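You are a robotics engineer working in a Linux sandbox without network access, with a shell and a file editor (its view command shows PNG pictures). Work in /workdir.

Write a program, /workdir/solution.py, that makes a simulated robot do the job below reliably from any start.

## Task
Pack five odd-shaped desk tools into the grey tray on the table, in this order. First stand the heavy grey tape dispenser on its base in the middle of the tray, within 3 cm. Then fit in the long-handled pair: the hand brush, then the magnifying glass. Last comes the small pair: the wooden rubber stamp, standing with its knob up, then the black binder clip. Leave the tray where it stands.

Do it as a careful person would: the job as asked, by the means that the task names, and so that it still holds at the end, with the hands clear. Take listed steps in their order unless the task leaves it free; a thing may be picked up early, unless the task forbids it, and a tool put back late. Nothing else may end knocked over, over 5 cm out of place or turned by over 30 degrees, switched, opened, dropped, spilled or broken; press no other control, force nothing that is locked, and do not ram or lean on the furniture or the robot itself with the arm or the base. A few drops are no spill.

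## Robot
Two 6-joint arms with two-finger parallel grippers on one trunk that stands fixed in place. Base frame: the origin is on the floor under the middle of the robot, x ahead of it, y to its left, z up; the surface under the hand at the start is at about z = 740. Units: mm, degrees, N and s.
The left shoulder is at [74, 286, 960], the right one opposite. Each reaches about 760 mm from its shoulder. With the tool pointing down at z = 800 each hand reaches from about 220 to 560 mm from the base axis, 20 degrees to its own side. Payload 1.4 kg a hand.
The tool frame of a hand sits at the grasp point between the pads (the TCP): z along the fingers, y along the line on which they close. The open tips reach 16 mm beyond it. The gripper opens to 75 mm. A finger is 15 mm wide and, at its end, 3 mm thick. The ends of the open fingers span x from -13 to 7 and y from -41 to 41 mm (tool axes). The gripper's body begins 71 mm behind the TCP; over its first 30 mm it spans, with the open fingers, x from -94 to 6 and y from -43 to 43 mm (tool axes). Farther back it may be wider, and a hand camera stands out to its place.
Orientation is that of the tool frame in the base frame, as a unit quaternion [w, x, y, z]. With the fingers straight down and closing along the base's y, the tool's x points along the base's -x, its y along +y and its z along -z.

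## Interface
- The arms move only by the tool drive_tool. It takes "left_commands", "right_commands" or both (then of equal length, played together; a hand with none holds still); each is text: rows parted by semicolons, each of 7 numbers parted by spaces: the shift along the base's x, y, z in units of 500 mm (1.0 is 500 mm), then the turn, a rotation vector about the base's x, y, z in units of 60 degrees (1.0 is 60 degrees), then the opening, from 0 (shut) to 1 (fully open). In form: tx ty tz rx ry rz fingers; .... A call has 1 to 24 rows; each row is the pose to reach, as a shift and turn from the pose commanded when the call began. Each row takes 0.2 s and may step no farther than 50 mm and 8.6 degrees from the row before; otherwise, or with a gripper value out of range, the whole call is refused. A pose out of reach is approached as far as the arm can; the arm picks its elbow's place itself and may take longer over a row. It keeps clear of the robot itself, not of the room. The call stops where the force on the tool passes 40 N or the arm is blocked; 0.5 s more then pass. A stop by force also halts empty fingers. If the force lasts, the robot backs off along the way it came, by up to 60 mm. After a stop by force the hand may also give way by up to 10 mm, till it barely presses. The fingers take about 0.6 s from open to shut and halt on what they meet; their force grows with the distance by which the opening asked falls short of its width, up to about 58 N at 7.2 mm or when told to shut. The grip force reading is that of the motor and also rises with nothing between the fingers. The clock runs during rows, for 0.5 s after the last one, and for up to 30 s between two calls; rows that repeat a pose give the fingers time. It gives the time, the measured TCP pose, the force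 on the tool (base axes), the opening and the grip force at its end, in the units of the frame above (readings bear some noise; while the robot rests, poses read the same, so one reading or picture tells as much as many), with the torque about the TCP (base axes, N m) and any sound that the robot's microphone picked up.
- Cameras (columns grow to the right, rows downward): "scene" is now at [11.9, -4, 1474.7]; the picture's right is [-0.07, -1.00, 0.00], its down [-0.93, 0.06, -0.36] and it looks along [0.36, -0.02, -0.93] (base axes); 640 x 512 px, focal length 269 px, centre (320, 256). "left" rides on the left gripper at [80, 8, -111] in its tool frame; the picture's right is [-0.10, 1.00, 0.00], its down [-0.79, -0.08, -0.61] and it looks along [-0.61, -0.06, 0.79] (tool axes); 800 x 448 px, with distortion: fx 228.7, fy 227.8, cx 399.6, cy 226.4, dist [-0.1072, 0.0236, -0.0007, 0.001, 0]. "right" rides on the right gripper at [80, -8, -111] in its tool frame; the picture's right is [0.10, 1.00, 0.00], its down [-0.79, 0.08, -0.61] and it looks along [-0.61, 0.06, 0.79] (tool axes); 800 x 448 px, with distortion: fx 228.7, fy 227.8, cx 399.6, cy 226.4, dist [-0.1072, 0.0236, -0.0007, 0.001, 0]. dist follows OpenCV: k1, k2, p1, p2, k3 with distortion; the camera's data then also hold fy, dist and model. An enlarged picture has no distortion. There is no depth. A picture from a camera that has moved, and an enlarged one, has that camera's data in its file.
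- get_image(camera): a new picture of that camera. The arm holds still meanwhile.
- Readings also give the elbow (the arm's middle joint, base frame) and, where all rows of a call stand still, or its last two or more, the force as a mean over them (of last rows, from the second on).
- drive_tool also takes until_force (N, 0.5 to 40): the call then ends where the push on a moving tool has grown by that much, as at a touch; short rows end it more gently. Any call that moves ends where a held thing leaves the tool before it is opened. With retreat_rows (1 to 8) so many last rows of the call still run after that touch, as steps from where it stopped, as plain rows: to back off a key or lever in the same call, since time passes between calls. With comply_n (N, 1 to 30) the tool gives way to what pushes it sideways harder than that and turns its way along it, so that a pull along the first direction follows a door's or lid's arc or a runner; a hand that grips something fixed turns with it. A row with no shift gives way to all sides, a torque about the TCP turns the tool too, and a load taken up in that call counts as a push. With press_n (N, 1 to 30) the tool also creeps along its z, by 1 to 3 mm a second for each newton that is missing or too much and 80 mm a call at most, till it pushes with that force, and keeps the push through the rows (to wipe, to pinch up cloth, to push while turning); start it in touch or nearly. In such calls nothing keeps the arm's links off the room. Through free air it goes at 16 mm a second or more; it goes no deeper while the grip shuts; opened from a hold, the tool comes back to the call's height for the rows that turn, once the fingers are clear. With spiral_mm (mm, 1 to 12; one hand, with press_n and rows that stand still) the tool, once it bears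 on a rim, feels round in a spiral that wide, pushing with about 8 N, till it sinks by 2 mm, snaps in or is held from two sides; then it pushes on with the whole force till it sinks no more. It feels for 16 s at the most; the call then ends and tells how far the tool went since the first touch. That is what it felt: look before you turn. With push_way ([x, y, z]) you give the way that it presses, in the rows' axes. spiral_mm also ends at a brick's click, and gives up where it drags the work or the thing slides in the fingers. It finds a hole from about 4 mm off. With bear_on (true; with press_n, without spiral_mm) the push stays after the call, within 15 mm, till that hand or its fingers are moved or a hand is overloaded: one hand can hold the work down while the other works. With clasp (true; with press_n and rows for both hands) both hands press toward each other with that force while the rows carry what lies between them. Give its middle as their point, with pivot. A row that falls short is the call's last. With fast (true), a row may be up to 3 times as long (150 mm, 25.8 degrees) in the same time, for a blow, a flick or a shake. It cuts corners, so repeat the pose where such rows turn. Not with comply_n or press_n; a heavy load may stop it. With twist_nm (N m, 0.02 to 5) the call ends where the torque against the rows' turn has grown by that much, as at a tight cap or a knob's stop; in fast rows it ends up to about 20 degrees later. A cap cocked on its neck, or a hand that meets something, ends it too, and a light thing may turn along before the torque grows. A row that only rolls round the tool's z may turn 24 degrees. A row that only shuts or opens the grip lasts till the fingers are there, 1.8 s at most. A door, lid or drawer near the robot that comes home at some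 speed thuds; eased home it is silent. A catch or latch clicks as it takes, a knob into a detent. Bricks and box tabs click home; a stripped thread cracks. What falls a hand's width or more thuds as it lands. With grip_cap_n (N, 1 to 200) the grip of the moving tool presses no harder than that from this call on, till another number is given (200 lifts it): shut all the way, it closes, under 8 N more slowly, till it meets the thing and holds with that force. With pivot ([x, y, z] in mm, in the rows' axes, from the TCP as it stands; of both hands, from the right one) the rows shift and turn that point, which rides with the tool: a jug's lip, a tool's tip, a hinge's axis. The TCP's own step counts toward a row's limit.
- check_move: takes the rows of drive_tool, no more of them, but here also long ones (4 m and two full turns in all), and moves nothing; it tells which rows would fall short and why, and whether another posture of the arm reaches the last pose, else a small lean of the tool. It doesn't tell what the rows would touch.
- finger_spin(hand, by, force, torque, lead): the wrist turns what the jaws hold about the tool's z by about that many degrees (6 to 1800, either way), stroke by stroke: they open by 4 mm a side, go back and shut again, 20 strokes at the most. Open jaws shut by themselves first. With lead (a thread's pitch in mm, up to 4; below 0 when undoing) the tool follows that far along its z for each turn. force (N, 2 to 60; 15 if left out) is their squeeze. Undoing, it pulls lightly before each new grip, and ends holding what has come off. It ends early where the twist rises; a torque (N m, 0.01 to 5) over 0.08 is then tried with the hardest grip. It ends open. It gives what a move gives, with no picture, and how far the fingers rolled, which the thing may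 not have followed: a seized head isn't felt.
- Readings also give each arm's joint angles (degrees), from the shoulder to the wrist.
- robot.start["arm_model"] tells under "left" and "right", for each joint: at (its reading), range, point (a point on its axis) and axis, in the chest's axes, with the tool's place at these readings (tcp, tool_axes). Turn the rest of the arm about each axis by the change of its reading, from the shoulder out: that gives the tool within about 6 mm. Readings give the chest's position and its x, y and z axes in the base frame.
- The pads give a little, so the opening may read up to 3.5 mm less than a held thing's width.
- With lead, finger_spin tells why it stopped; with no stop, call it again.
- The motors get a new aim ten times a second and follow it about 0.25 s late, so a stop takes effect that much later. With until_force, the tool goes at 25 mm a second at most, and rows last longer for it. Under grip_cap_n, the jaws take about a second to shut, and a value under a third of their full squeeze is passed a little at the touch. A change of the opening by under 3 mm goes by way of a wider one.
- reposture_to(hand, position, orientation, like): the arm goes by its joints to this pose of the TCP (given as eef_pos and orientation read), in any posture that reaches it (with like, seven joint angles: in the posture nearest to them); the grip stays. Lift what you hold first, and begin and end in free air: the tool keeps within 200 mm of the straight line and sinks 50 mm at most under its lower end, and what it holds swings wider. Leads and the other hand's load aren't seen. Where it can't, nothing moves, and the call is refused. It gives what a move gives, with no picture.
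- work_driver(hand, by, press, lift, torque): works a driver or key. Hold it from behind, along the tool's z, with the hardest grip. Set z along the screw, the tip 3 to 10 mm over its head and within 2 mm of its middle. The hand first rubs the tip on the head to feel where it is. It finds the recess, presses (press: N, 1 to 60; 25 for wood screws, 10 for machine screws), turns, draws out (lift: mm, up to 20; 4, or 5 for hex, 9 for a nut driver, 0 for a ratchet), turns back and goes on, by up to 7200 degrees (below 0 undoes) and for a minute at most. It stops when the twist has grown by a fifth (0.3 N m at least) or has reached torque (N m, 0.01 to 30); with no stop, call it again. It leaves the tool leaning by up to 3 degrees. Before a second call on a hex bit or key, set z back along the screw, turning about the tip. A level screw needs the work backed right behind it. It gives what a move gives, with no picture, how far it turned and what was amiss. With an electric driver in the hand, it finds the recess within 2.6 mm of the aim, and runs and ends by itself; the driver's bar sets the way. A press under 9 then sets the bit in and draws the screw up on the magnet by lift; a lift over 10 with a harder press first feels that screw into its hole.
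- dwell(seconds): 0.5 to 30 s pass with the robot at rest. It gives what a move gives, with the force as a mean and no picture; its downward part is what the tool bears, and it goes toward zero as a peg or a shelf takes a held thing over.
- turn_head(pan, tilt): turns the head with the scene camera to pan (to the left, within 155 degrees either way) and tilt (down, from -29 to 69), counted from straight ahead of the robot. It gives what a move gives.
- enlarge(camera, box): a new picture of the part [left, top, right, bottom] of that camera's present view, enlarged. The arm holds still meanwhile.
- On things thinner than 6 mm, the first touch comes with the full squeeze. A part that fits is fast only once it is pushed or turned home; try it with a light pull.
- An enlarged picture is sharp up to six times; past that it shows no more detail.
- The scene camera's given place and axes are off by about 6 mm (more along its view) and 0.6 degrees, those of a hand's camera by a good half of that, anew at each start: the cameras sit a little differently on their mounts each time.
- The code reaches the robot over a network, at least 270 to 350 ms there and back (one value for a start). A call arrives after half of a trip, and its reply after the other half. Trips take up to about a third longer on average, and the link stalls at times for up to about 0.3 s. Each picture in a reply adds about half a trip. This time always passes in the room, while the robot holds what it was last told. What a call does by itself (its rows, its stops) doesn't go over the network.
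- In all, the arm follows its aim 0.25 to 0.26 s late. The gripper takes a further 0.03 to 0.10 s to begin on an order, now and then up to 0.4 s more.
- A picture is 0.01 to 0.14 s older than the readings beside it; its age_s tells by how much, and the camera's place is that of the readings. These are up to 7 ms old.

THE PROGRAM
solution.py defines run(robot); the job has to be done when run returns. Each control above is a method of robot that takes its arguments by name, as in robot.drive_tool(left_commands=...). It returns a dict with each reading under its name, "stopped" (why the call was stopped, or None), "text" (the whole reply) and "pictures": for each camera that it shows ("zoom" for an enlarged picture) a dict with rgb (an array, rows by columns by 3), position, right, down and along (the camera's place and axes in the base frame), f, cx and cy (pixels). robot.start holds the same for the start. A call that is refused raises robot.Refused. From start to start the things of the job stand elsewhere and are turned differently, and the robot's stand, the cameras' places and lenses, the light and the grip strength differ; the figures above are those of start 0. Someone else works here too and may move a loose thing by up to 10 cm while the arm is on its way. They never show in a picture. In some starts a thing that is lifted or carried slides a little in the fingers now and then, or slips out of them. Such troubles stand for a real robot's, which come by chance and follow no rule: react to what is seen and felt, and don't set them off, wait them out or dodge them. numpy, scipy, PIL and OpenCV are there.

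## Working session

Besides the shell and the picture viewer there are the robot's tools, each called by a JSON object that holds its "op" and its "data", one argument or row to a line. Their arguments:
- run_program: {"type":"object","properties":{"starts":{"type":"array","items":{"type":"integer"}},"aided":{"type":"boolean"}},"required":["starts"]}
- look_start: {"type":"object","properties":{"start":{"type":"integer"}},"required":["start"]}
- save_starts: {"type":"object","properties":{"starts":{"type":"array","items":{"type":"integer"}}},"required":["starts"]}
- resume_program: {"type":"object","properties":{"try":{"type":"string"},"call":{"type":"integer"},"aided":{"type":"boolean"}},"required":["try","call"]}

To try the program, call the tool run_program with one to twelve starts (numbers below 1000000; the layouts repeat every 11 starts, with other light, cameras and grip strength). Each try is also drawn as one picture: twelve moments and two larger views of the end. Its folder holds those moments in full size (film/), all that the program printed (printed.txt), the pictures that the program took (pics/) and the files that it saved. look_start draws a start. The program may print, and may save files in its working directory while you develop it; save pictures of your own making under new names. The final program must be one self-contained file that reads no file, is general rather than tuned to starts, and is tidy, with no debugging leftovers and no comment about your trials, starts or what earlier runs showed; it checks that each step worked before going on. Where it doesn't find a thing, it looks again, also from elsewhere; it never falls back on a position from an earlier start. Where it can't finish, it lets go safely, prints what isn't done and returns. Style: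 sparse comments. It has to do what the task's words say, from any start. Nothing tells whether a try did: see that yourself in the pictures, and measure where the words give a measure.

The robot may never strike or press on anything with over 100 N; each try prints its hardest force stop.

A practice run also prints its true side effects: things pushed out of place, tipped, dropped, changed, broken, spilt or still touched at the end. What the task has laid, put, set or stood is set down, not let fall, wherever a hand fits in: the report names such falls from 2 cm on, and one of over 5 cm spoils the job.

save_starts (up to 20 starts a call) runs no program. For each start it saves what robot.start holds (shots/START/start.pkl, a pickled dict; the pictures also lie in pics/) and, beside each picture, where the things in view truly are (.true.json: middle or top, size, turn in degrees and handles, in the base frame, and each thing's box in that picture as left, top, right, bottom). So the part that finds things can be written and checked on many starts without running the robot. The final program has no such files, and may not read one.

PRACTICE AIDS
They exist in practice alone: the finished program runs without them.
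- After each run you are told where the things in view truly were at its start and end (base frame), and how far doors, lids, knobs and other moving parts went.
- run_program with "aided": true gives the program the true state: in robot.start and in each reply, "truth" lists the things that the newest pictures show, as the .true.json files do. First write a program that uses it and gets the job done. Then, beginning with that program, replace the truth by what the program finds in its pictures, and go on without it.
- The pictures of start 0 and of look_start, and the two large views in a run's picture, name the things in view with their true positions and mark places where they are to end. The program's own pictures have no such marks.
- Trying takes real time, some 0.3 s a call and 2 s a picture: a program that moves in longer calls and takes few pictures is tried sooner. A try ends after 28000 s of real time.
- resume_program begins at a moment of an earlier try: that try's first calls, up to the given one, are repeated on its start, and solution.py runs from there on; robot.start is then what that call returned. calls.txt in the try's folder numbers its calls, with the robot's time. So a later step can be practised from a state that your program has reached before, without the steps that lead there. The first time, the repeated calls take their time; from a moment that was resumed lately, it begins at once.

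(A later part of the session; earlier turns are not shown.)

```bash
cd /workdir; cat src/10_geom.py src/20_shapes.py src/25_tools.py
```

```text
import copy
import itertools
from collections import Counter, namedtuple
from contextlib import suppress

import cv2
import numpy as np
from scipy.ndimage import median_filter
from scipy.spatial import ConvexHull
from scipy.spatial.transform import Rotation

TABLE = 740.0
UP = np.array([0.0, 0.0, 1.0])
GREY, DARK, WOOD, TAPE, HAIR, WIRE, BULK = range(7)


# ---------------------------------------------------------------- geometry

def unit(v):
    return v / np.maximum(np.linalg.norm(v, axis=-1, keepdims=True), 1e-9)


def frame(shift=(0, 0, 0), turn=(0, 0, 0)):
    """4x4 pose, or a stack of them, from a shift in mm and a rotation vector in degrees."""
    shift, turn = np.broadcast_arrays(np.array(shift, float), np.array(turn, float))
    pose = np.zeros((*shift.shape[:-1], 4, 4))
    pose[..., :3, :3] = Rotation.from_rotvec(turn.copy(), degrees=True).as_matrix()
    pose[..., :3, 3], pose[..., 3, 3] = shift, 1
    return pose


def about(pivot, shift=(0, 0, 0), turn=(0, 0, 0)):
    return frame(np.add(pivot, shift), turn) @ frame(np.negative(pivot))


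def inv(pose):
    return np.linalg.inv(pose)


def apply(pose, points):
    """Points carried by a pose, or by each of a stack of poses."""
    shift = pose[:3, 3] if pose.ndim == 2 else pose[..., None, :3, 3]
    return np.asarray(points) @ np.swapaxes(pose[..., :3, :3], -1, -2) + shift


def turn_of(pose):
    return Rotation.from_matrix(pose[..., :3, :3]).as_rotvec(degrees=True)


def apart(pose, other):
    """The shift and the turn from the other pose to this one."""
    return np.concatenate([(pose - other)[..., :3, 3], turn_of(pose @ inv(other))], -1)


def alike(poses, pose, shift, turn):
    return (np.linalg.norm(apart(poses, pose).reshape(-1, 2, 3), axis=2) < (shift, turn)).all(1)


def slant(v):
    return np.degrees(np.arccos(np.clip(v[..., 2], -1, 1)))


def heading(v):
    return np.degrees(np.arctan2(v[..., 1], v[..., 0]))


def wrap(angle):
    return (angle + 180) % 360 - 180


def ramp(value, low, high):
    return np.clip((value - low) / (high - low), 0, 1)


def sieved(points, size):
    """One point for each cube of that size."""
    return points[np.unique(np.floor(points / size).astype(int) @ (1, 2000, 4000000), return_index=True)[1]]


def thinned(weight, count):
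    """About count indices, spread in proportion to weight."""
    total = np.cumsum(weight)
    return np.searchsorted(total, (np.arange(count) + 0.5) / count * total[-1])


# ---------------------------------------------------------------- shapes

def bar(rows, bevel=0.0):
    """Rings of a bar along x from rows (x, y0, y1, z0, z1)."""
    rings = []
    for x, y0, y1, z0, z1 in rows:
        b = min(bevel, 0.4 * abs(y1 - y0), 0.4 * abs(z1 - z0))
        ring = [(y0, z0), (y1, z0), (y1, z1), (y0, z1)]
        if bevel:
            ring = [(y0 + b, z0), (y1 - b, z0), (y1, z0 + b), (y1, z1 - b),
                    (y1 - b, z1), (y0 + b, z1), (y0, z1 - b), (y0, z0 + b)]
        rings.append([(x, y, z) for y, z in ring])
    return np.array(rings, float)


def box(x0, x1, y0, y1, z0, z1):
    return bar([(x0, y0, y1, z0, z1), (x1, y0, y1, z0, z1)])


def turned(profile, axis, centre, squash=1.0, sides=20):
    """Rings of a body of revolution from rows (place on the axis, radius)."""
    a = np.arange(sides) * 2 * np.pi / sides
    rings = np.array([np.c_[np.full(sides, s), r * np.cos(a), squash * r * np.sin(a)] for s, r in profile])
    return np.roll(rings, axis, axis=2) + centre


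def mirrored(rings, axis=1):
    return rings * np.where(np.arange(3) == axis, -1, 1)


def skin(rings):
    """Outward-facing triangles over a stack of rings; capped unless it closes on itself."""
    k, m = rings.shape[:2]
    index = np.arange(k * m).reshape(k, m)
    closed = np.allclose(rings[0], rings[-1])
    if closed:
        index[-1] = index[0]
    a, d = index[:-1], index[1:]
    b, c = np.roll(a, -1, 1), np.roll(d, -1, 1)
    faces = [np.stack(f, -1).reshape(-1, 3) for f in ((a, b, c), (a, c, d))]
    if not closed:
        fan = np.array([(0, i, i + 1) for i in range(1, m - 1)])
        faces += [index[0][fan[:, ::-1]], index[-1][fan]]
    faces = np.vstack(faces)
    volume = np.linalg.det(rings.reshape(-1, 3)[faces]).sum()
    return faces if volume > 0 else faces[:, ::-1]


class Shape:
    """A rigid model: triangles, points along its edges and points on its surface."""

    def __init__(self, parts, spacing=3.0):
        starts = np.cumsum([0] + [r.size // 3 for _, r in parts])
        faces = [skin(r) + s for (_, r), s in zip(parts, starts)]
        part = np.concatenate([np.full(len(f), i) for i, f in enumerate(faces)])
        stuff = np.array([m for m, _ in parts])[part]
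        self.corners = np.vstack([r.reshape(-1, 3) for _, r in parts])
        self.faces = np.vstack(faces)
        self.triangles = tri = self.corners[self.faces]
        cross = np.cross(tri[:, 1] - tri[:, 0], tri[:, 2] - tri[:, 0])
        normal = unit(cross)
        hulls = [ConvexHull(r.reshape(-1, 3)).equations for _, r in parts]
        solid = [not np.allclose(r[0], r[-1]) for _, r in parts]

        owner = {(f[i], f[i - 2]): n for n, f in enumerate(self.faces.tolist()) for i in range(3)}
        rows = []
        for (a, b), one in owner.items():
            two = owner[b, a]
            if a < b and normal[one] @ normal[two] < 0.9995 and stuff[one] != BULK:
                n = max(1, round(np.linalg.norm(self.corners[b] - self.corners[a]) / spacing))
                rows += [(a, b, one, two, n, i) for i in range(n)]
        a, b, one, two, n, i = np.array(rows, int).reshape(-1, 6).T
        step = (self.corners[b] - self.corners[a]) / n[:, None]
        point = self.corners[a] + step * (i + 0.5)[:, None]
        keep = np.ones(len(a), bool)
        for k, hull in enumerate(hulls):
            for p, q in ((one, two), (two, one)):
                inside = ((point + 0.5 * normal[p] - 0.3 * normal[q]) @ hull[:, :3].T + hull[:, 3] < 0).all(1)
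                keep &= ~(inside & solid[k] & (part[one] != k) & (stuff[one] == parts[k][0]))
        self.edge, self.step, self.edge_stuff = point[keep], step[keep], stuff[one][keep]
        self.sides = np.stack([normal[one], normal[two]])[:, keep]
        self.sharp = (self.sides[0] * self.sides[1]).sum(1) < 0.6

        self.areas = np.linalg.norm(cross, axis=1) / 2
        self.surface, pick = self.scatter(spacing)
        self.normal, self.stuff = normal[pick], stuff[pick]
        self.cloud = self.berth = sieved(self.scatter(1.5)[0], 2)
        self.low, self.high = self.corners.min(0), self.corners.max(0)
        self.middle = (self.low + self.high) / 2
        self.radius = np.linalg.norm(self.high - self.low) / 2
        self.sketches = {}

    def scatter(self, spacing):
        """Points all over the surface and the triangles they lie on."""
        rng = np.random.default_rng(0)
        pick = rng.choice(len(self.areas), int(self.areas.sum() / spacing ** 2), p=self.areas / self.areas.sum())
        return (rng.dirichlet(np.ones(3), len(pick))[:, :, None] * self.triangles[pick]).sum(1), pick

    def hides(self, eye, points, margin=2.0):
        """Which points lie behind this shape, seen from eye (all in the shape's frame)."""
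        a, b, c = (self.triangles - eye).transpose(1, 0, 2)
        volume = (a * np.cross(b, c)).sum(1)
        front = volume < 0
        a, b, c = a[front], b[front], c[front]
        rays = (points - eye).astype(np.float32)
        u, v, w = (rays @ np.cross(p, q).T.astype(np.float32) for p, q in ((a, b), (b, c), (c, a)))
        short = (1 - margin / np.linalg.norm(rays, axis=1))[:, None]
        return ((u <= 0) & (v <= 0) & (w <= 0) & ((u + v + w) * short < volume[front])).any(1)

    def outline(self, eye):
        """Indices of the edge points seen from eye, and whether each is on a silhouette."""
        facing = ((eye - self.edge) * self.sides).sum(2) > 0
        rim = facing[0] != facing[1]
        seen = np.flatnonzero(rim | (facing[0] & self.sharp))
        seen = seen[~self.hides(eye, self.edge[seen])]
        return seen, rim[seen]

    def sketch(self, eye):
        """A few edge points (with their directions) and tinted points (with their materials) seen from about eye."""
        key = tuple(np.round(4 * unit(eye - self.middle)))
        if key not in self.sketches:
            eye = self.middle + unit(np.array(key)) * 700
            seen, rim = self.outline(eye)
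            weight = np.linalg.norm(np.cross(self.step[seen], unit(eye)), axis=1) * TRUST[self.edge_stuff[seen]]
            edges = seen[thinned(weight * np.where(rim, 1, 0.5), 48)]
            spots = self.tinted(eye, 12)
            self.sketches[key] = self.edge[edges], self.step[edges], self.surface[spots], self.stuff[spots]
        return self.sketches[key]

    def tinted(self, eye, count):
        """Indices of surface points seen from eye whose material has a telling colour."""
        facing = (unit(eye - self.surface) * self.normal).sum(1)
        spots = np.flatnonzero(np.isin(self.stuff, (DARK, WOOD, TAPE, HAIR)) & (facing > 0.4))[:10 * count]
        return spots[~self.hides(eye, self.surface[spots])][:count]


# ---------------------------------------------------------------- the things (mm; origin on the floor under the middle)

def tray_shape():
    """Long axis along x, the open end at -x."""
    length, width, height, wall = 172, 127.2, 63.7, 2.2
    posts = [-length] + [-128.1 + 24.3 * i + side for i in range(12) for side in (-6.3, 6.3)] + [length]
    side = [box(-length, length, width - wall, width, *z) for z in ((0, 15.5), (49.9, height))]
    side += [box(a, b, width - wall, width, 15.5, 49.9) for a, b in zip(posts[::2], posts[1::2])]
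    side.append(box(-length, wall - length, 97.2, width - wall, 8, height))
    side[-1][:, 0, 1] = 101
    parts = side + [mirrored(s) for s in side]
    parts += [box(a, b, wall - width, width - wall, 0, top) for a, b, top in
              ((length - wall, length, height), (-length, wall - length, 8), (wall - length, length - wall, 3))]
    for rings in parts:
        rings[..., :2] *= 1 - 4.1 * (1 - rings[..., 2:] / height) / np.array([length, width])
    return Shape([(GREY, rings) for rings in parts], 5)


def dispenser_shape():
    """The cutter at -x."""
    tops = [(-73.3, 48), (-71, 55.5), (-62, 55.5), (-54, 43.4), (-45, 32.4), (-33, 30.4), (0, 36), (20, 44.6),
            (36, 49.8), (58, 39), (70, 28.8), (73.8, 16.5)]
    wall = bar([(x, 17.4, 28.3, 0, z) for x, z in tops], 1.5)
    hub = turned([(9.8, 16.4), (23, 16.4)], 1, (27, 0, 38.6))
    return Shape([(GREY, wall), (GREY, mirrored(wall)), (GREY, box(-74.5, -58.4, -17.4, 17.4, 0, 53)),
                  (GREY, box(-58.4, 76, -17.4, 17.4, 0, 10)), (DARK, hub), (DARK, mirrored(hub)),
                  (TAPE, turned([(-9.8, 33.2), (9.8, 33.2)], 1, (27, 0, 38.6), sides=28)),
                  (TAPE, bar([(-66, -9.8, 9.8, 55.9, 56.1), (21.4, -9.8, 9.8, 71.1, 71.3)]))])


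def brush_shape():
    """On its bristles, the head at +x."""
    head = bar([(x, -w, w, 51, 60.5) for x, w in ((-20.6, 16.2), (105, 16.2), (138.2, 12.5))], 2.5)
    handle = bar([(x, -w, w, z0, z1) for x, w, z0, z1 in (
        (-140.5, 4.8, 65, 69), (-132, 9.8, 59.5, 73.8), (-100, 10, 54.4, 73.7), (-60, 10.5, 51.4, 70.3),
        (-18, 10.7, 52, 66.3), (6, 9.1, 52, 65.8))], 3.5)
    bristles = np.array([[(x, -25, 0), (x, 25, 0), (x, 10, 51), (x, -10, 51)] for x in (-11, 131.5)], float)
    shape = Shape([(GREY, head), (GREY, handle), (HAIR, bristles)])
    shape.cloud[:, 1] = shape.cloud[:, 1].clip(-18, 18)  # the outer bristles give way
    shape.berth = np.vstack([shape.cloud + (0, side, 2) for side in (-5, 5)])  # it tips easily
    return shape


def magnifier_shape():
    """The lens at +x."""
    ring = turned([(3, 37.5), (3, 41.5), (12, 41.5), (12, 37.5), (3, 37.5)], 2, (52.5, 0, 0), sides=32)
    lens = turned([(4, 38.5), (10, 38.5)], 2, (52.5, 0, 0), sides=16)
    handle = turned([(-94.7, 3), (-92, 8), (-85, 11.6), (-70, 12.3), (-50, 11.8), (-25, 9), (-5, 7.7), (14, 8.8)],
                    0, (0, 0, 8.6), 0.75, 16)
    return Shape([(DARK, ring), (BULK, lens), (DARK, handle)])


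def stamp_shape():
    block = bar([(x, -w, w, 2.5, top) for x, w, top in
                 ((-30.5, 12.7, 14.7), (-28.5, 14.7, 16.7), (28.5, 14.7, 16.7), (30.5, 12.7, 14.7))], 2)
    ball = [(60.1 - 18.3 * np.cos(a), 15.7 * np.sin(a)) for a in np.radians([40, 60, 80, 100, 120, 140, 158, 173])]
    knob = turned([(16.7, 9), (27, 8), (36, 7.5), (44, 9)] + ball, 2, (0, 0, 0))
    return Shape([(WOOD, block), (WOOD, knob), (BULK, box(-28, 28, -13, 13, 0, 2.5))], 2.5)


def clip_shape():
    """The wire handles at +y."""
    section = [(-23.5, 15.3), (-25.4, 1), (-10, 0), (-4.3, 5.5), (-8.3, 14.2)]
    body = np.array([[(x, y, z) for y, z in section] for x in (-15.8, 15.8)])
    path = np.array([(12.5, -4.5, 6), (5.3, 0.5, 5.5), (6.3, 21, 3.4), (3.5, 25, 3)])
    path = np.vstack([path, mirrored(path, 0)[::-1]])
    side = np.cross(unit(np.gradient(path, axis=0)), UP)
    return Shape([(DARK, body), (WIRE, path[:, None] + np.stack([side, 0 * side + UP, -side, 0 * side - UP], 1))], 2)


def rounded(length, width, radius, z):
    angles = np.radians([quarter + a for quarter in (0, 90, 180, 270) for a in (1, 30, 60, 89)])
    ring = np.c_[np.cos(angles), np.sin(angles)]
    return np.c_[np.sign(ring) * (length - radius, width - radius) + radius * ring, np.full(len(ring), z)]


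def crate_shape():
    """The glinting lines that show the clear storage box."""
    loops = [(133, 91, 16, -2), (160, 112, 32, 147), (151, 101, 21, 158)]
    return Shape([(WIRE, np.array([rounded(a + i, b + i, r + i, z + j) for i, j in ((0, 0), (1, 1), (0, 2), (-1, 1), (0, 0))]))
                  for a, b, r, z in loops], 6)


def finger_shape():
    """In the tool's frame, with the pad at y = 0."""
    rows = [(16, -3.5, 0, 2), (3, -17, 0, 3.4), (-17, -35, 0.7, 8.3), (-37, -52, 1.7, 17.5), (-52, -75, 2.9, 23.2),
            (-60, -95, 3.5, 24)]
    blade = np.array([[(back, y0, z), (7.3, y0, z), (7.3, y1, z), (back, y1, z)] for z, back, y0, y1 in rows], float)
    shape = Shape([(DARK, blade), (BULK, box(-95, 8, -30, 26, -72, -59))], 2)
    shape.berth = np.vstack([shape.cloud, Shape([(BULK, blade[[0, -1]])], 12).cloud])
    return shape


TRAY = tray_shape()
CRATE = crate_shape()
CRATE_BULK = [(0, 136, 95), (112, 153, 103), (116, 198, 104), (136, 198, 106), (140, 198, 117), (168, 168, 117)]  # z, x, y
FINGER = finger_shape()
PALM = Shape([(BULK, box(-94, 8, -46, 46, -101, -64)), (BULK, box(-76, -12, -32, 32, -220, -101))], 12)
HAND_CAMERA = Shape([(BULK, box(64, 108, -28, 28, -145, -97)), (BULK, box(-12, 64, -15, 15, -150, -115))], 12)
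WRIST = Shape([(BULK, turned([(30, 32), (92, 32)], 0, (0, 0, 0), sides=12))], 12)
MIRROR = np.diag([1, -1, 1, 1])


class Tool:
    """A thing to pack: its shape, the other ways it can lie, and where the pads may take it."""

    def __init__(self, name, shape, sure, spots, lying, rolls=(0,), upright=False, span=360):
        self.name, self.shape, self.sure, self.upright = name, shape, sure, upright
        self.body = self.home = None
        self.set_down = False
        self.mirages = []
        self.rests = [self.resting(frame(turn=turn)) for turn in [(0, 0, 0)] + lying]
        self.yaws = np.arange(0, span, min(630 / shape.radius, 15))
        self.points = sieved(shape.cloud, 7)
        grips = []
        for point, axis, depth, cost in spots:
            axis = unit(np.array(axis, float))
            for closing in (axis, -axis):
                base = frame(point)
                normal = unit(np.cross(closing, UP if abs(axis[2]) < 0.9 else (1, 0, 0)))
                base[:3, :3] = np.c_[normal, closing, np.cross(normal, closing)]
                for spin in range(0, 360, 10):
                    for roll in rolls:
                        pose = base @ frame(turn=(0, spin, 0)) @ frame(turn=(roll, 0, 0)) @ frame((2, 0, depth - 16))
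                        x, y, z = apply(inv(pose), self.points).T
                        between = (z < 16) & (x < 8) & (x > z - 20)
                        if between.any() and not ((z < -54) & (np.abs(x) < 100) & (np.abs(y) < 50)).any():
                            grips.append((pose, 2 * np.abs(y[between]).max(), cost + (roll / 7) ** 2))
        self.grips, self.widths, self.costs = (np.array(column) for column in zip(*grips))

    def resting(self, turn):
        corners = apply(turn, self.shape.corners)
        return frame((0, 0, -corners[:, 2].min())) @ turn

    def rest_like(self, pose):
        """The way of lying that comes nearest to this pose."""
        return max(self.rests, key=lambda rest: rest[2, :3] @ pose[2, :3])

    def distrust(self, hold):
        """Make grips like this one cost more."""
        self.costs += 1.5 * alike(self.grips, hold, 9, 14)


def level(*headings):
    return [(np.cos(a), np.sin(a), 0) for a in np.radians(headings)]


def make_tools():
    """In packing order. A spot is (point, closing axis, reach of the tips past it, cost)."""
    across = (0, 1, 0)
    return [
        Tool("tape dispenser", dispenser_shape(), 0.58,
             [((x, 0, z), across, depth, cost) for x, z, depth, cost in
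              ((4, 24, 14, 0), (-8, 24, 14, 1), (16, 24, 14, 1), (16, 34, 10, 1), (22, 38, 9, 2.5))],
             [(90, 0, 0), (-90, 0, 0)], upright=True),
        Tool("hand brush", brush_shape(), 0.48,
             [((25, 0, 55), across, 13, 0), ((25, 0, 55), across, 8, 1), ((-40, 0, 60), across, 14, 2.5),
              ((-35, 0, 60), UP, 8, 1)],
             [(96, 0, 0), (-96, 0, 0)]),
        Tool("magnifying glass", magnifier_shape(), 0.74,
             [((x, 0, 8.6), across, 6.5, cost) for x, cost in ((-6, 0), (-22, 0.7), (-45, 2.5))],
             [], rolls=(0, -8, 8, -16, 16)),
        Tool("rubber stamp", stamp_shape(), 0.68,
             [((0, 0, 60), axis, 13, 0) for axis in level(0, 30, 60, 90, 120, 150)],
             [(91, 0, 0), (-91, 0, 0), (0, 103, 0), (0, -103, 0)], upright=True, span=180),
        Tool("binder clip", clip_shape(), 0.70,
             [((0, -16, 8), axis, 6, cost) for axis, cost in zip(level(0, -18, 18), (0, 3, 3))] + [((0, 12, 4), (1, 0, 0), 3, 5)],
             [(172, 0, 0), (83, 0, 0), (0, 90, 0)], rolls=(0, -8, 8, -16, 16)),
    ]
```

```bash
cd /workdir; cat src/30_view.py src/40_find.py
```

```text
# ---------------------------------------------------------------- pictures

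TRUST = np.array([1.0, 1.0, 1.0, 1.5, 0.4, 0.5, 0.0])  # how surely each material shows its edges
BINS = 10


class View:
    """A pinhole picture; pose holds the camera's right, down and forward axes and its place."""

    def __init__(self, rgb, pose, f, cx, cy):
        self.rgb, self.pose, self.f = rgb, pose, f
        self.centre = np.array([cx, cy]) - 0.5
        self.size = np.array(rgb.shape[1::-1])
        self.cache = {}

    @classmethod
    def of(cls, picture):
        pose = np.eye(4)
        axes = np.stack([picture[k] for k in ("right", "down", "along")], 1)
        pose[:3, :3] = Rotation.from_matrix(axes).as_matrix()
        pose[:3, 3] = picture["position"]
        return cls(picture["rgb"], pose, picture["f"], picture["cx"], picture["cy"])

    def at(self, pose):
        view = copy.copy(self)
        view.pose = pose
        return view

    @property
    def eye(self):
        return self.pose[:3, 3]

    def project(self, points):
        local = (points - self.eye) @ self.pose[:3, :3]
        depth = np.maximum(local[..., 2], 1.0)
        return self.f * local[..., :2] / depth[..., None] + self.centre, depth

    def holds(self, pixels, border=3):
        return ((pixels >= border) & (pixels < self.size - border)).all(-1)

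    def sample(self, maps, layers, points):
        u, v = np.moveaxis(np.clip(self.project(points)[0] + 0.5, 0, self.size - 1).astype(int), -1, 0)
        return maps[layers, v, u]

    def direction(self, points, steps):
        """For edges through points: their pixels, normals in the picture, bins and lengths in pixels."""
        pixel = self.project(points)[0]
        along = self.project(points + steps)[0] - pixel
        normal = unit(along) @ np.array([[0, 1], [-1, 0]])
        bins = np.round(np.arctan2(normal[:, 1], normal[:, 0]) * BINS / np.pi).astype(int) % BINS
        return pixel, normal, bins, np.linalg.norm(along, axis=1)

    def colours(self, blur):
        """Log brightness, yellowness and redness."""
        r, g, b = np.log(cv2.GaussianBlur(self.rgb.astype(np.float32), (0, 0), blur) + 12).transpose(2, 0, 1)
        return np.dstack([(r + g + b) / 3, (r + g) / 2 - b, r - g])

    def gradients(self):
        """Structure tensor as (energy, cos 2a part, sin 2a part), in units of the grain's energy."""
        if "gradients" not in self.cache:
            image = self.colours(1.0) * np.float32([1, 0.6, 0.4])
            gx, gy = (cv2.Sobel(image, cv2.CV_32F, *d, scale=1 / 8) for d in ((1, 0), (0, 1)))
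            xx, yy, xy = ((p * q).sum(2) for p, q in ((gx, gx), (gy, gy), (gx, gy)))
            tensor = cv2.GaussianBlur(np.dstack([xx + yy, xx - yy, 2 * xy]), (0, 0), 0.7)
            self.cache["gradients"] = tensor / (3 * np.percentile(tensor[::3, ::3, 0], 40) + 0.004 ** 2)
        return self.cache["gradients"]

    def nearness(self, tolerance):
        """For each of BINS directions, how near an edge of that direction is, less the local average."""
        if tolerance not in self.cache:
            energy, cos, sin = self.gradients().transpose(2, 0, 1)
            angle = np.arctan2(sin, cos) / 2
            height = np.minimum(np.sqrt(np.hypot(cos, sin)) * 100, 30000)
            thin = cv2.Canny(*((height * f(angle)).astype(np.int16) for f in (np.cos, np.sin)), 100, 170, L2gradient=True)
            thin = (thin > 0) & (np.hypot(cos, sin) > 0.6 * energy)
            maps = []
            for k in range(BINS):
                edges = thin & (np.cos(2 * (angle - k * np.pi / BINS)) > np.cos(1.7 * np.pi / BINS))
                distance = cv2.distanceTransform((~edges).astype(np.uint8), cv2.DIST_L2, 3)
                near = np.exp(-0.5 * np.minimum(distance / tolerance, 6) ** 2)
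                near -= 0.7 * cv2.blur(near, (int(10 * tolerance) | 1,) * 2)
                near[[0, -1]], near[:, [0, -1]] = 0, 0
                maps.append(near)
            self.cache[tolerance] = np.array(maps)
        return self.cache[tolerance]

    def likeness(self):
        """For each material, how much each pixel looks like it against its surroundings (0 to 1)."""
        if "likeness" not in self.cache:
            image = self.colours(1.2)
            step = max(2, round(7 * self.f / (self.eye[2] - TABLE)))
            ground = median_filter(image[::step, ::step], (15, 15, 1))
            light, yellow, red = (image - cv2.resize(ground, image.shape[1::-1])).transpose(2, 0, 1)
            maps = np.zeros((len(TRUST), *light.shape), np.float32)
            maps[DARK] = ramp(-light, 0.2, 0.7) * ramp(-np.abs(red), -0.35, -0.2)
            maps[WOOD] = ramp(yellow, 0.15, 0.4) * ramp(red, 0.08, 0.2)
            maps[TAPE] = ramp(yellow, 0.12, 0.35) * ramp(-red, -0.35, -0.2)
            maps[HAIR] = ramp(-light, 0.1, 0.5) * ramp(yellow, 0, 0.15)
            maps[:, [0, -1]], maps[:, :, [0, -1]] = 0, 0
            self.cache["likeness"] = maps
        return self.cache["likeness"]


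class Body:
    """A shape at a pose."""

    def __init__(self, shape, pose):
        self.shape, self.pose = shape, pose

    def moved(self, motion):
        return Body(self.shape, motion @ self.pose)

    @property
    def middle(self):
        return apply(self.pose, self.shape.middle)

    def holds(self, point):
        point = apply(inv(self.pose), point)
        return ((point > self.shape.low) & (point < self.shape.high)).all()

    def distance(self, other):
        """How far its farthest corner lies from the same corner of the other."""
        return np.linalg.norm(apply(self.pose, self.shape.corners) - apply(other.pose, self.shape.corners), axis=1).max()

    def hides(self, eye, points):
        back = inv(self.pose)
        eye, points = apply(back, eye), apply(back, points)
        with np.errstate(divide="ignore", invalid="ignore"):
            near, far = np.sort([(c - eye) / (points - eye) for c in (self.shape.low, self.shape.high)], 0)
        hidden = near.max(1) < np.minimum(far.min(1), 1)
        if hidden.any():
            hidden[hidden] = self.shape.hides(eye, points[hidden])
        return hidden


class Outline:
    """The edge points of some bodies that a view should show."""

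    def __init__(self, view, bodies, others=()):
        rows = []
        for n, body in enumerate(bodies):
            shape = body.shape
            seen, rim = shape.outline(apply(inv(body.pose), view.eye))
            point = apply(body.pose, shape.edge[seen])
            keep = view.holds(view.project(point)[0])
            for other in [*bodies, *others]:
                if other is not body and keep.any():
                    keep[keep] = ~other.hides(view.eye, point[keep])
            trust = np.where(rim, 1, 0.5) * TRUST[shape.edge_stuff[seen]]
            rows.append(np.c_[point, shape.step[seen] @ body.pose[:3, :3].T, trust, np.full(len(seen), n)][keep])
        rows = np.vstack(rows)
        self.view, self.point, self.step, self.body = view, rows[:, :3], rows[:, 3:6], rows[:, 7].astype(int)
        self.pixel, self.normal, self.bin, length = view.direction(self.point, self.step)
        self.scale = view.f / view.project(self.point)[1]
        self.weight = rows[:, 6] * length / self.scale

    def slopes(self):
        """For each point, the world vector whose product with a shift is the move across the edge."""
        view = self.view
        inward = -(self.normal * (self.pixel - view.centre)).sum(1) / view.f
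        return np.c_[self.normal, inward] @ view.pose[:3, :3].T

    def matches(self, reach):
        """Offsets in mm and strengths of the picture's edges across each point."""
        steps = np.linspace(-reach, reach, 2 * int(np.clip(reach * np.median(self.scale), 5, 24)) + 1)
        at = (self.pixel[:, None] + (self.normal * self.scale[:, None])[:, None] * steps[:, None]).astype(np.float32)
        energy, cos, sin = cv2.remap(self.view.gradients(), at[..., 0], at[..., 1], cv2.INTER_LINEAR).transpose(2, 0, 1)
        nx, ny = self.normal.T[..., None]
        across = cos * (nx * nx - ny * ny) + sin * 2 * nx * ny
        height = np.sqrt(np.maximum(energy + across, 0))
        left, mid, right = height[:, :-2], height[:, 1:-1], height[:, 2:]
        peak = (mid > left) & (mid >= right)
        offset = steps[1:-1] + (steps[1] - steps[0]) * peak * (right - left) / (2 * (2 * mid - left - right) + 1e-9)
        aligned = np.clip(across / (energy + 1e-9), 0, 1) ** 4
        return offset, peak * (aligned * np.sqrt(energy) / (np.sqrt(energy) + 2))[:, 1:-1]

    def support(self):
        """Per point, how well an edge of the picture runs through it (0 to 1)."""
        offset, strength = self.matches(4.0)
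        tolerance = np.hypot(1.0, 0.7 / self.scale)[:, None]
        return (strength * np.exp(-0.5 * (offset / tolerance) ** 2)).max(1)


class Imprint(Shape):
    """A body's shape with just the edges that a view shows of it, where it shows them."""

    def __init__(self, view, body, others):
        vars(self).update(vars(body.shape))
        line = Outline(view, [body], others)
        offset, strength = line.matches(4.0)
        fit = strength * np.exp(-0.5 * (offset / 2.5) ** 2)
        keep = np.flatnonzero(fit.max(1) > 0.3)
        shift = offset[keep, fit[keep].argmax(1), None] * line.normal[keep] @ view.pose[:3, :2].T
        self.edge, self.step = apply(inv(body.pose), line.point[keep] + shift), line.step[keep] @ body.pose[:3, :3]
        self.edge_stuff = np.full(len(keep), GREY)

    def outline(self, eye):
        return np.arange(len(self.edge)), np.ones(len(self.edge), bool)


def outlines(views, bodies, others=()):
    return [line for line in (Outline(view, bodies, others) for view in views) if len(line.point) > 5]


def support(views, bodies, others=(), least=1.0):
    """The share of the bodies' outline that the pictures bear out, and the outline's length."""
    lines = outlines(views, bodies, others)
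    length = sum(line.weight.sum() for line in lines)
    return sum(line.weight @ line.support() for line in lines) / max(length, least), length


def refine(views, bodies, pivot, sigma, others=(), widths=(5, 2.5, 1.2), start=None, own=None):
    """Lay bodies on the pictures' edges by a common motion (shift, turn about pivot) of spread sigma and,
    with own, by one more motion each. Gives the common motion and the bodies moved by their own."""
    spreads = np.concatenate([sigma, *(own or [])])
    prior = np.diag(1 / np.square(np.maximum(spreads, 1e-3)))
    state = np.zeros(len(spreads))
    if start is not None:
        state[:6] = start

    def adjusted():
        if own is None:
            return bodies
        return [b.moved(about(b.middle, *s.reshape(2, 3))) for b, s in zip(bodies, state[6:].reshape(-1, 6))]

    for width in widths:
        moved = [b.moved(about(pivot, state[:3], state[3:6])) for b in adjusted()]
        terms = []
        for line in outlines(views, moved, others):
            slope = line.slopes()
            blocks = [np.c_[slope, np.radians(np.cross(line.point - pivot - state[:3], slope))]]
            for n, body in enumerate(moved if own else []):
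                blocks.append(np.c_[slope, np.radians(np.cross(line.point - body.middle, slope))] * (line.body == n)[:, None])
            terms.append((np.hstack(blocks), line.weight, *line.matches(2.5 * width + 1)))
        change = np.zeros(len(state))
        for spread in np.geomspace(width, width / 2, 6):
            info, pull = prior.copy(), -prior @ state
            for jacobian, weight, offset, strength in terms:
                share = strength ** 2 * np.exp(-0.5 * ((offset - (jacobian @ change)[:, None]) / spread) ** 2)
                share *= (weight / (share.sum(1) + 0.08))[:, None] / (12 * max(spread, 0.8) ** 2)
                info += (jacobian.T * share.sum(1)) @ jacobian
                pull += jacobian.T @ (share * offset).sum(1)
            change = np.linalg.solve(info, pull)
        state += change
    return state[:6], adjusted()


def align(views, bodies, pivot, sigma, others=(), tries=4):
    """Like refine, but from far off: scatter guesses, then refine the best. Gives the motion and its support."""
    sigma, rng = np.maximum(sigma, 1e-3), np.random.default_rng(0)
    lines = outlines(views, bodies, others)
    if not lines:
        return np.zeros(6), 0.0
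    picks = [thinned(line.weight, 300 // len(lines)) for line in lines]
    guesses = rng.normal(size=(3000, 6)) * sigma * rng.uniform(0.4, 1.4, (3000, 1))
    for tolerance, scatter in ((6.0, 0.3), (4.0, 0.15), (3.0, 0.08), (2.5, 0)):
        turns = Rotation.from_rotvec(guesses[:, 3:], degrees=True).as_matrix()
        score = -0.004 * np.square(guesses / sigma).sum(1)
        for line, pick in zip(lines, picks):
            points = (line.point[pick] - pivot) @ turns.transpose(0, 2, 1) + pivot + guesses[:, None, :3]
            near = line.view.nearness(max(2, round(tolerance * np.median(line.scale))))
            score += line.view.sample(near, line.bin[pick], points).mean(1) / len(lines)
        guesses = guesses[np.argsort(-score)]
        if scatter:
            guesses = np.repeat(guesses[:60], 25, 0) + rng.normal(size=(1500, 6)) * sigma * scatter
    lever = np.r_[np.ones(3), np.full(3, np.radians(np.linalg.norm(lines[0].point - pivot, axis=1).mean()))]
    results = []
    while len(guesses) and len(results) < tries:
        state = refine(views, bodies, pivot, sigma, others, (3, 1.8, 1.2), guesses[0] if results else None)[0]
        moved = [b.moved(about(pivot, state[:3], state[3:])) for b in bodies]
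        results.append((state, support(views, moved, others)[0]))
        if len(results) > 1:
            guesses = guesses[np.linalg.norm((guesses - guesses[0]) * lever, axis=1) > 8]
    return max(results, key=lambda r: r[1] - 0.001 * np.square(r[0] / sigma).sum())


# ---------------------------------------------------------------- searching

AREA = np.array([[200.0, -600.0], [680.0, 600.0]])  # what the arms can get at
ON_TABLE = np.array([5, 5, 0.5, 0.3, 0.3, 6])


def around(body):
    return body.middle[:2] + np.array([[-120], [120]])


def tint(views, body, others=()):
    """How well the colours in the pictures agree with the body's materials."""
    values = [np.zeros(0)]
    for view in views:
        spots = body.shape.tinted(apply(inv(body.pose), view.eye), 80)
        points = apply(body.pose, body.shape.surface[spots])
        keep = view.holds(view.project(points)[0])
        for other in others:
            keep &= ~other.hides(view.eye, points)
        values.append(view.sample(view.likeness(), body.shape.stuff[spots], points)[keep])
    values = np.concatenate(values)
    return values.sum() / max(len(values), 5)


def candidates(views, shape, rest, yaws, area=AREA, count=6, cell=120, step=6):
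    """The likeliest poses of a shape that lies as rest, from trying it all over the area."""
    offsets = np.arange(step / 2, cell, step) - cell / 2
    shifts = np.stack(np.meshgrid(offsets, offsets, [0]), -1).reshape(-1, 1, 3)
    maps = [np.concatenate([view.nearness(max(2, round(4 * view.f / (view.eye[2] - TABLE)))), view.likeness()])
            for view in views]
    found = []
    for x in np.arange(area[0][0] + cell / 2, area[1][0] + cell / 2, cell):
        for y in np.arange(area[0][1] + cell / 2, area[1][1] + cell / 2, cell):
            rim = (x, y, TABLE) + np.sign(shifts[[0, len(offsets) - 1, -1, -len(offsets)], 0]) * cell / 2
            near = [i for i, view in enumerate(views)
                    if view.holds(view.project(rim)[0], -shape.radius * view.f / 1000).any()]
            for yaw in yaws if near else ():
                pose = frame((x, y, TABLE), (0, 0, yaw)) @ rest
                edges, steps, spots, stuff = shape.sketch(apply(inv(pose), views[near[0]].eye))
                points = apply(pose, np.vstack([edges, spots]))
                weight = np.r_[np.full(len(edges), 1 / len(edges)), np.full(len(spots), 0.3 / max(len(spots), 1))]
                score = 0
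                for i in near:
                    bins = views[i].direction(points[:len(edges)], steps @ pose[:3, :3].T)[2]
                    score = score + views[i].sample(maps[i], np.r_[bins, BINS + stuff], points + shifts) @ weight
                found.append((score.max(), frame(shifts[score.argmax(), 0]) @ pose))
    best = []
    for _, pose in sorted(found, key=lambda f: -f[0]):
        if len(best) < count and all(Body(shape, pose).distance(b) > 25 for b in best):
            best.append(Body(shape, pose))
    return best


def settle(views, body, others=(), sigma=ON_TABLE, widths=(5, 2.5, 1.2)):
    """The body, moved onto the edges in the pictures."""
    state = refine(views, [body], body.middle, sigma, others, widths)[0]
    return body.moved(about(body.middle, state[:3], state[3:]))
```

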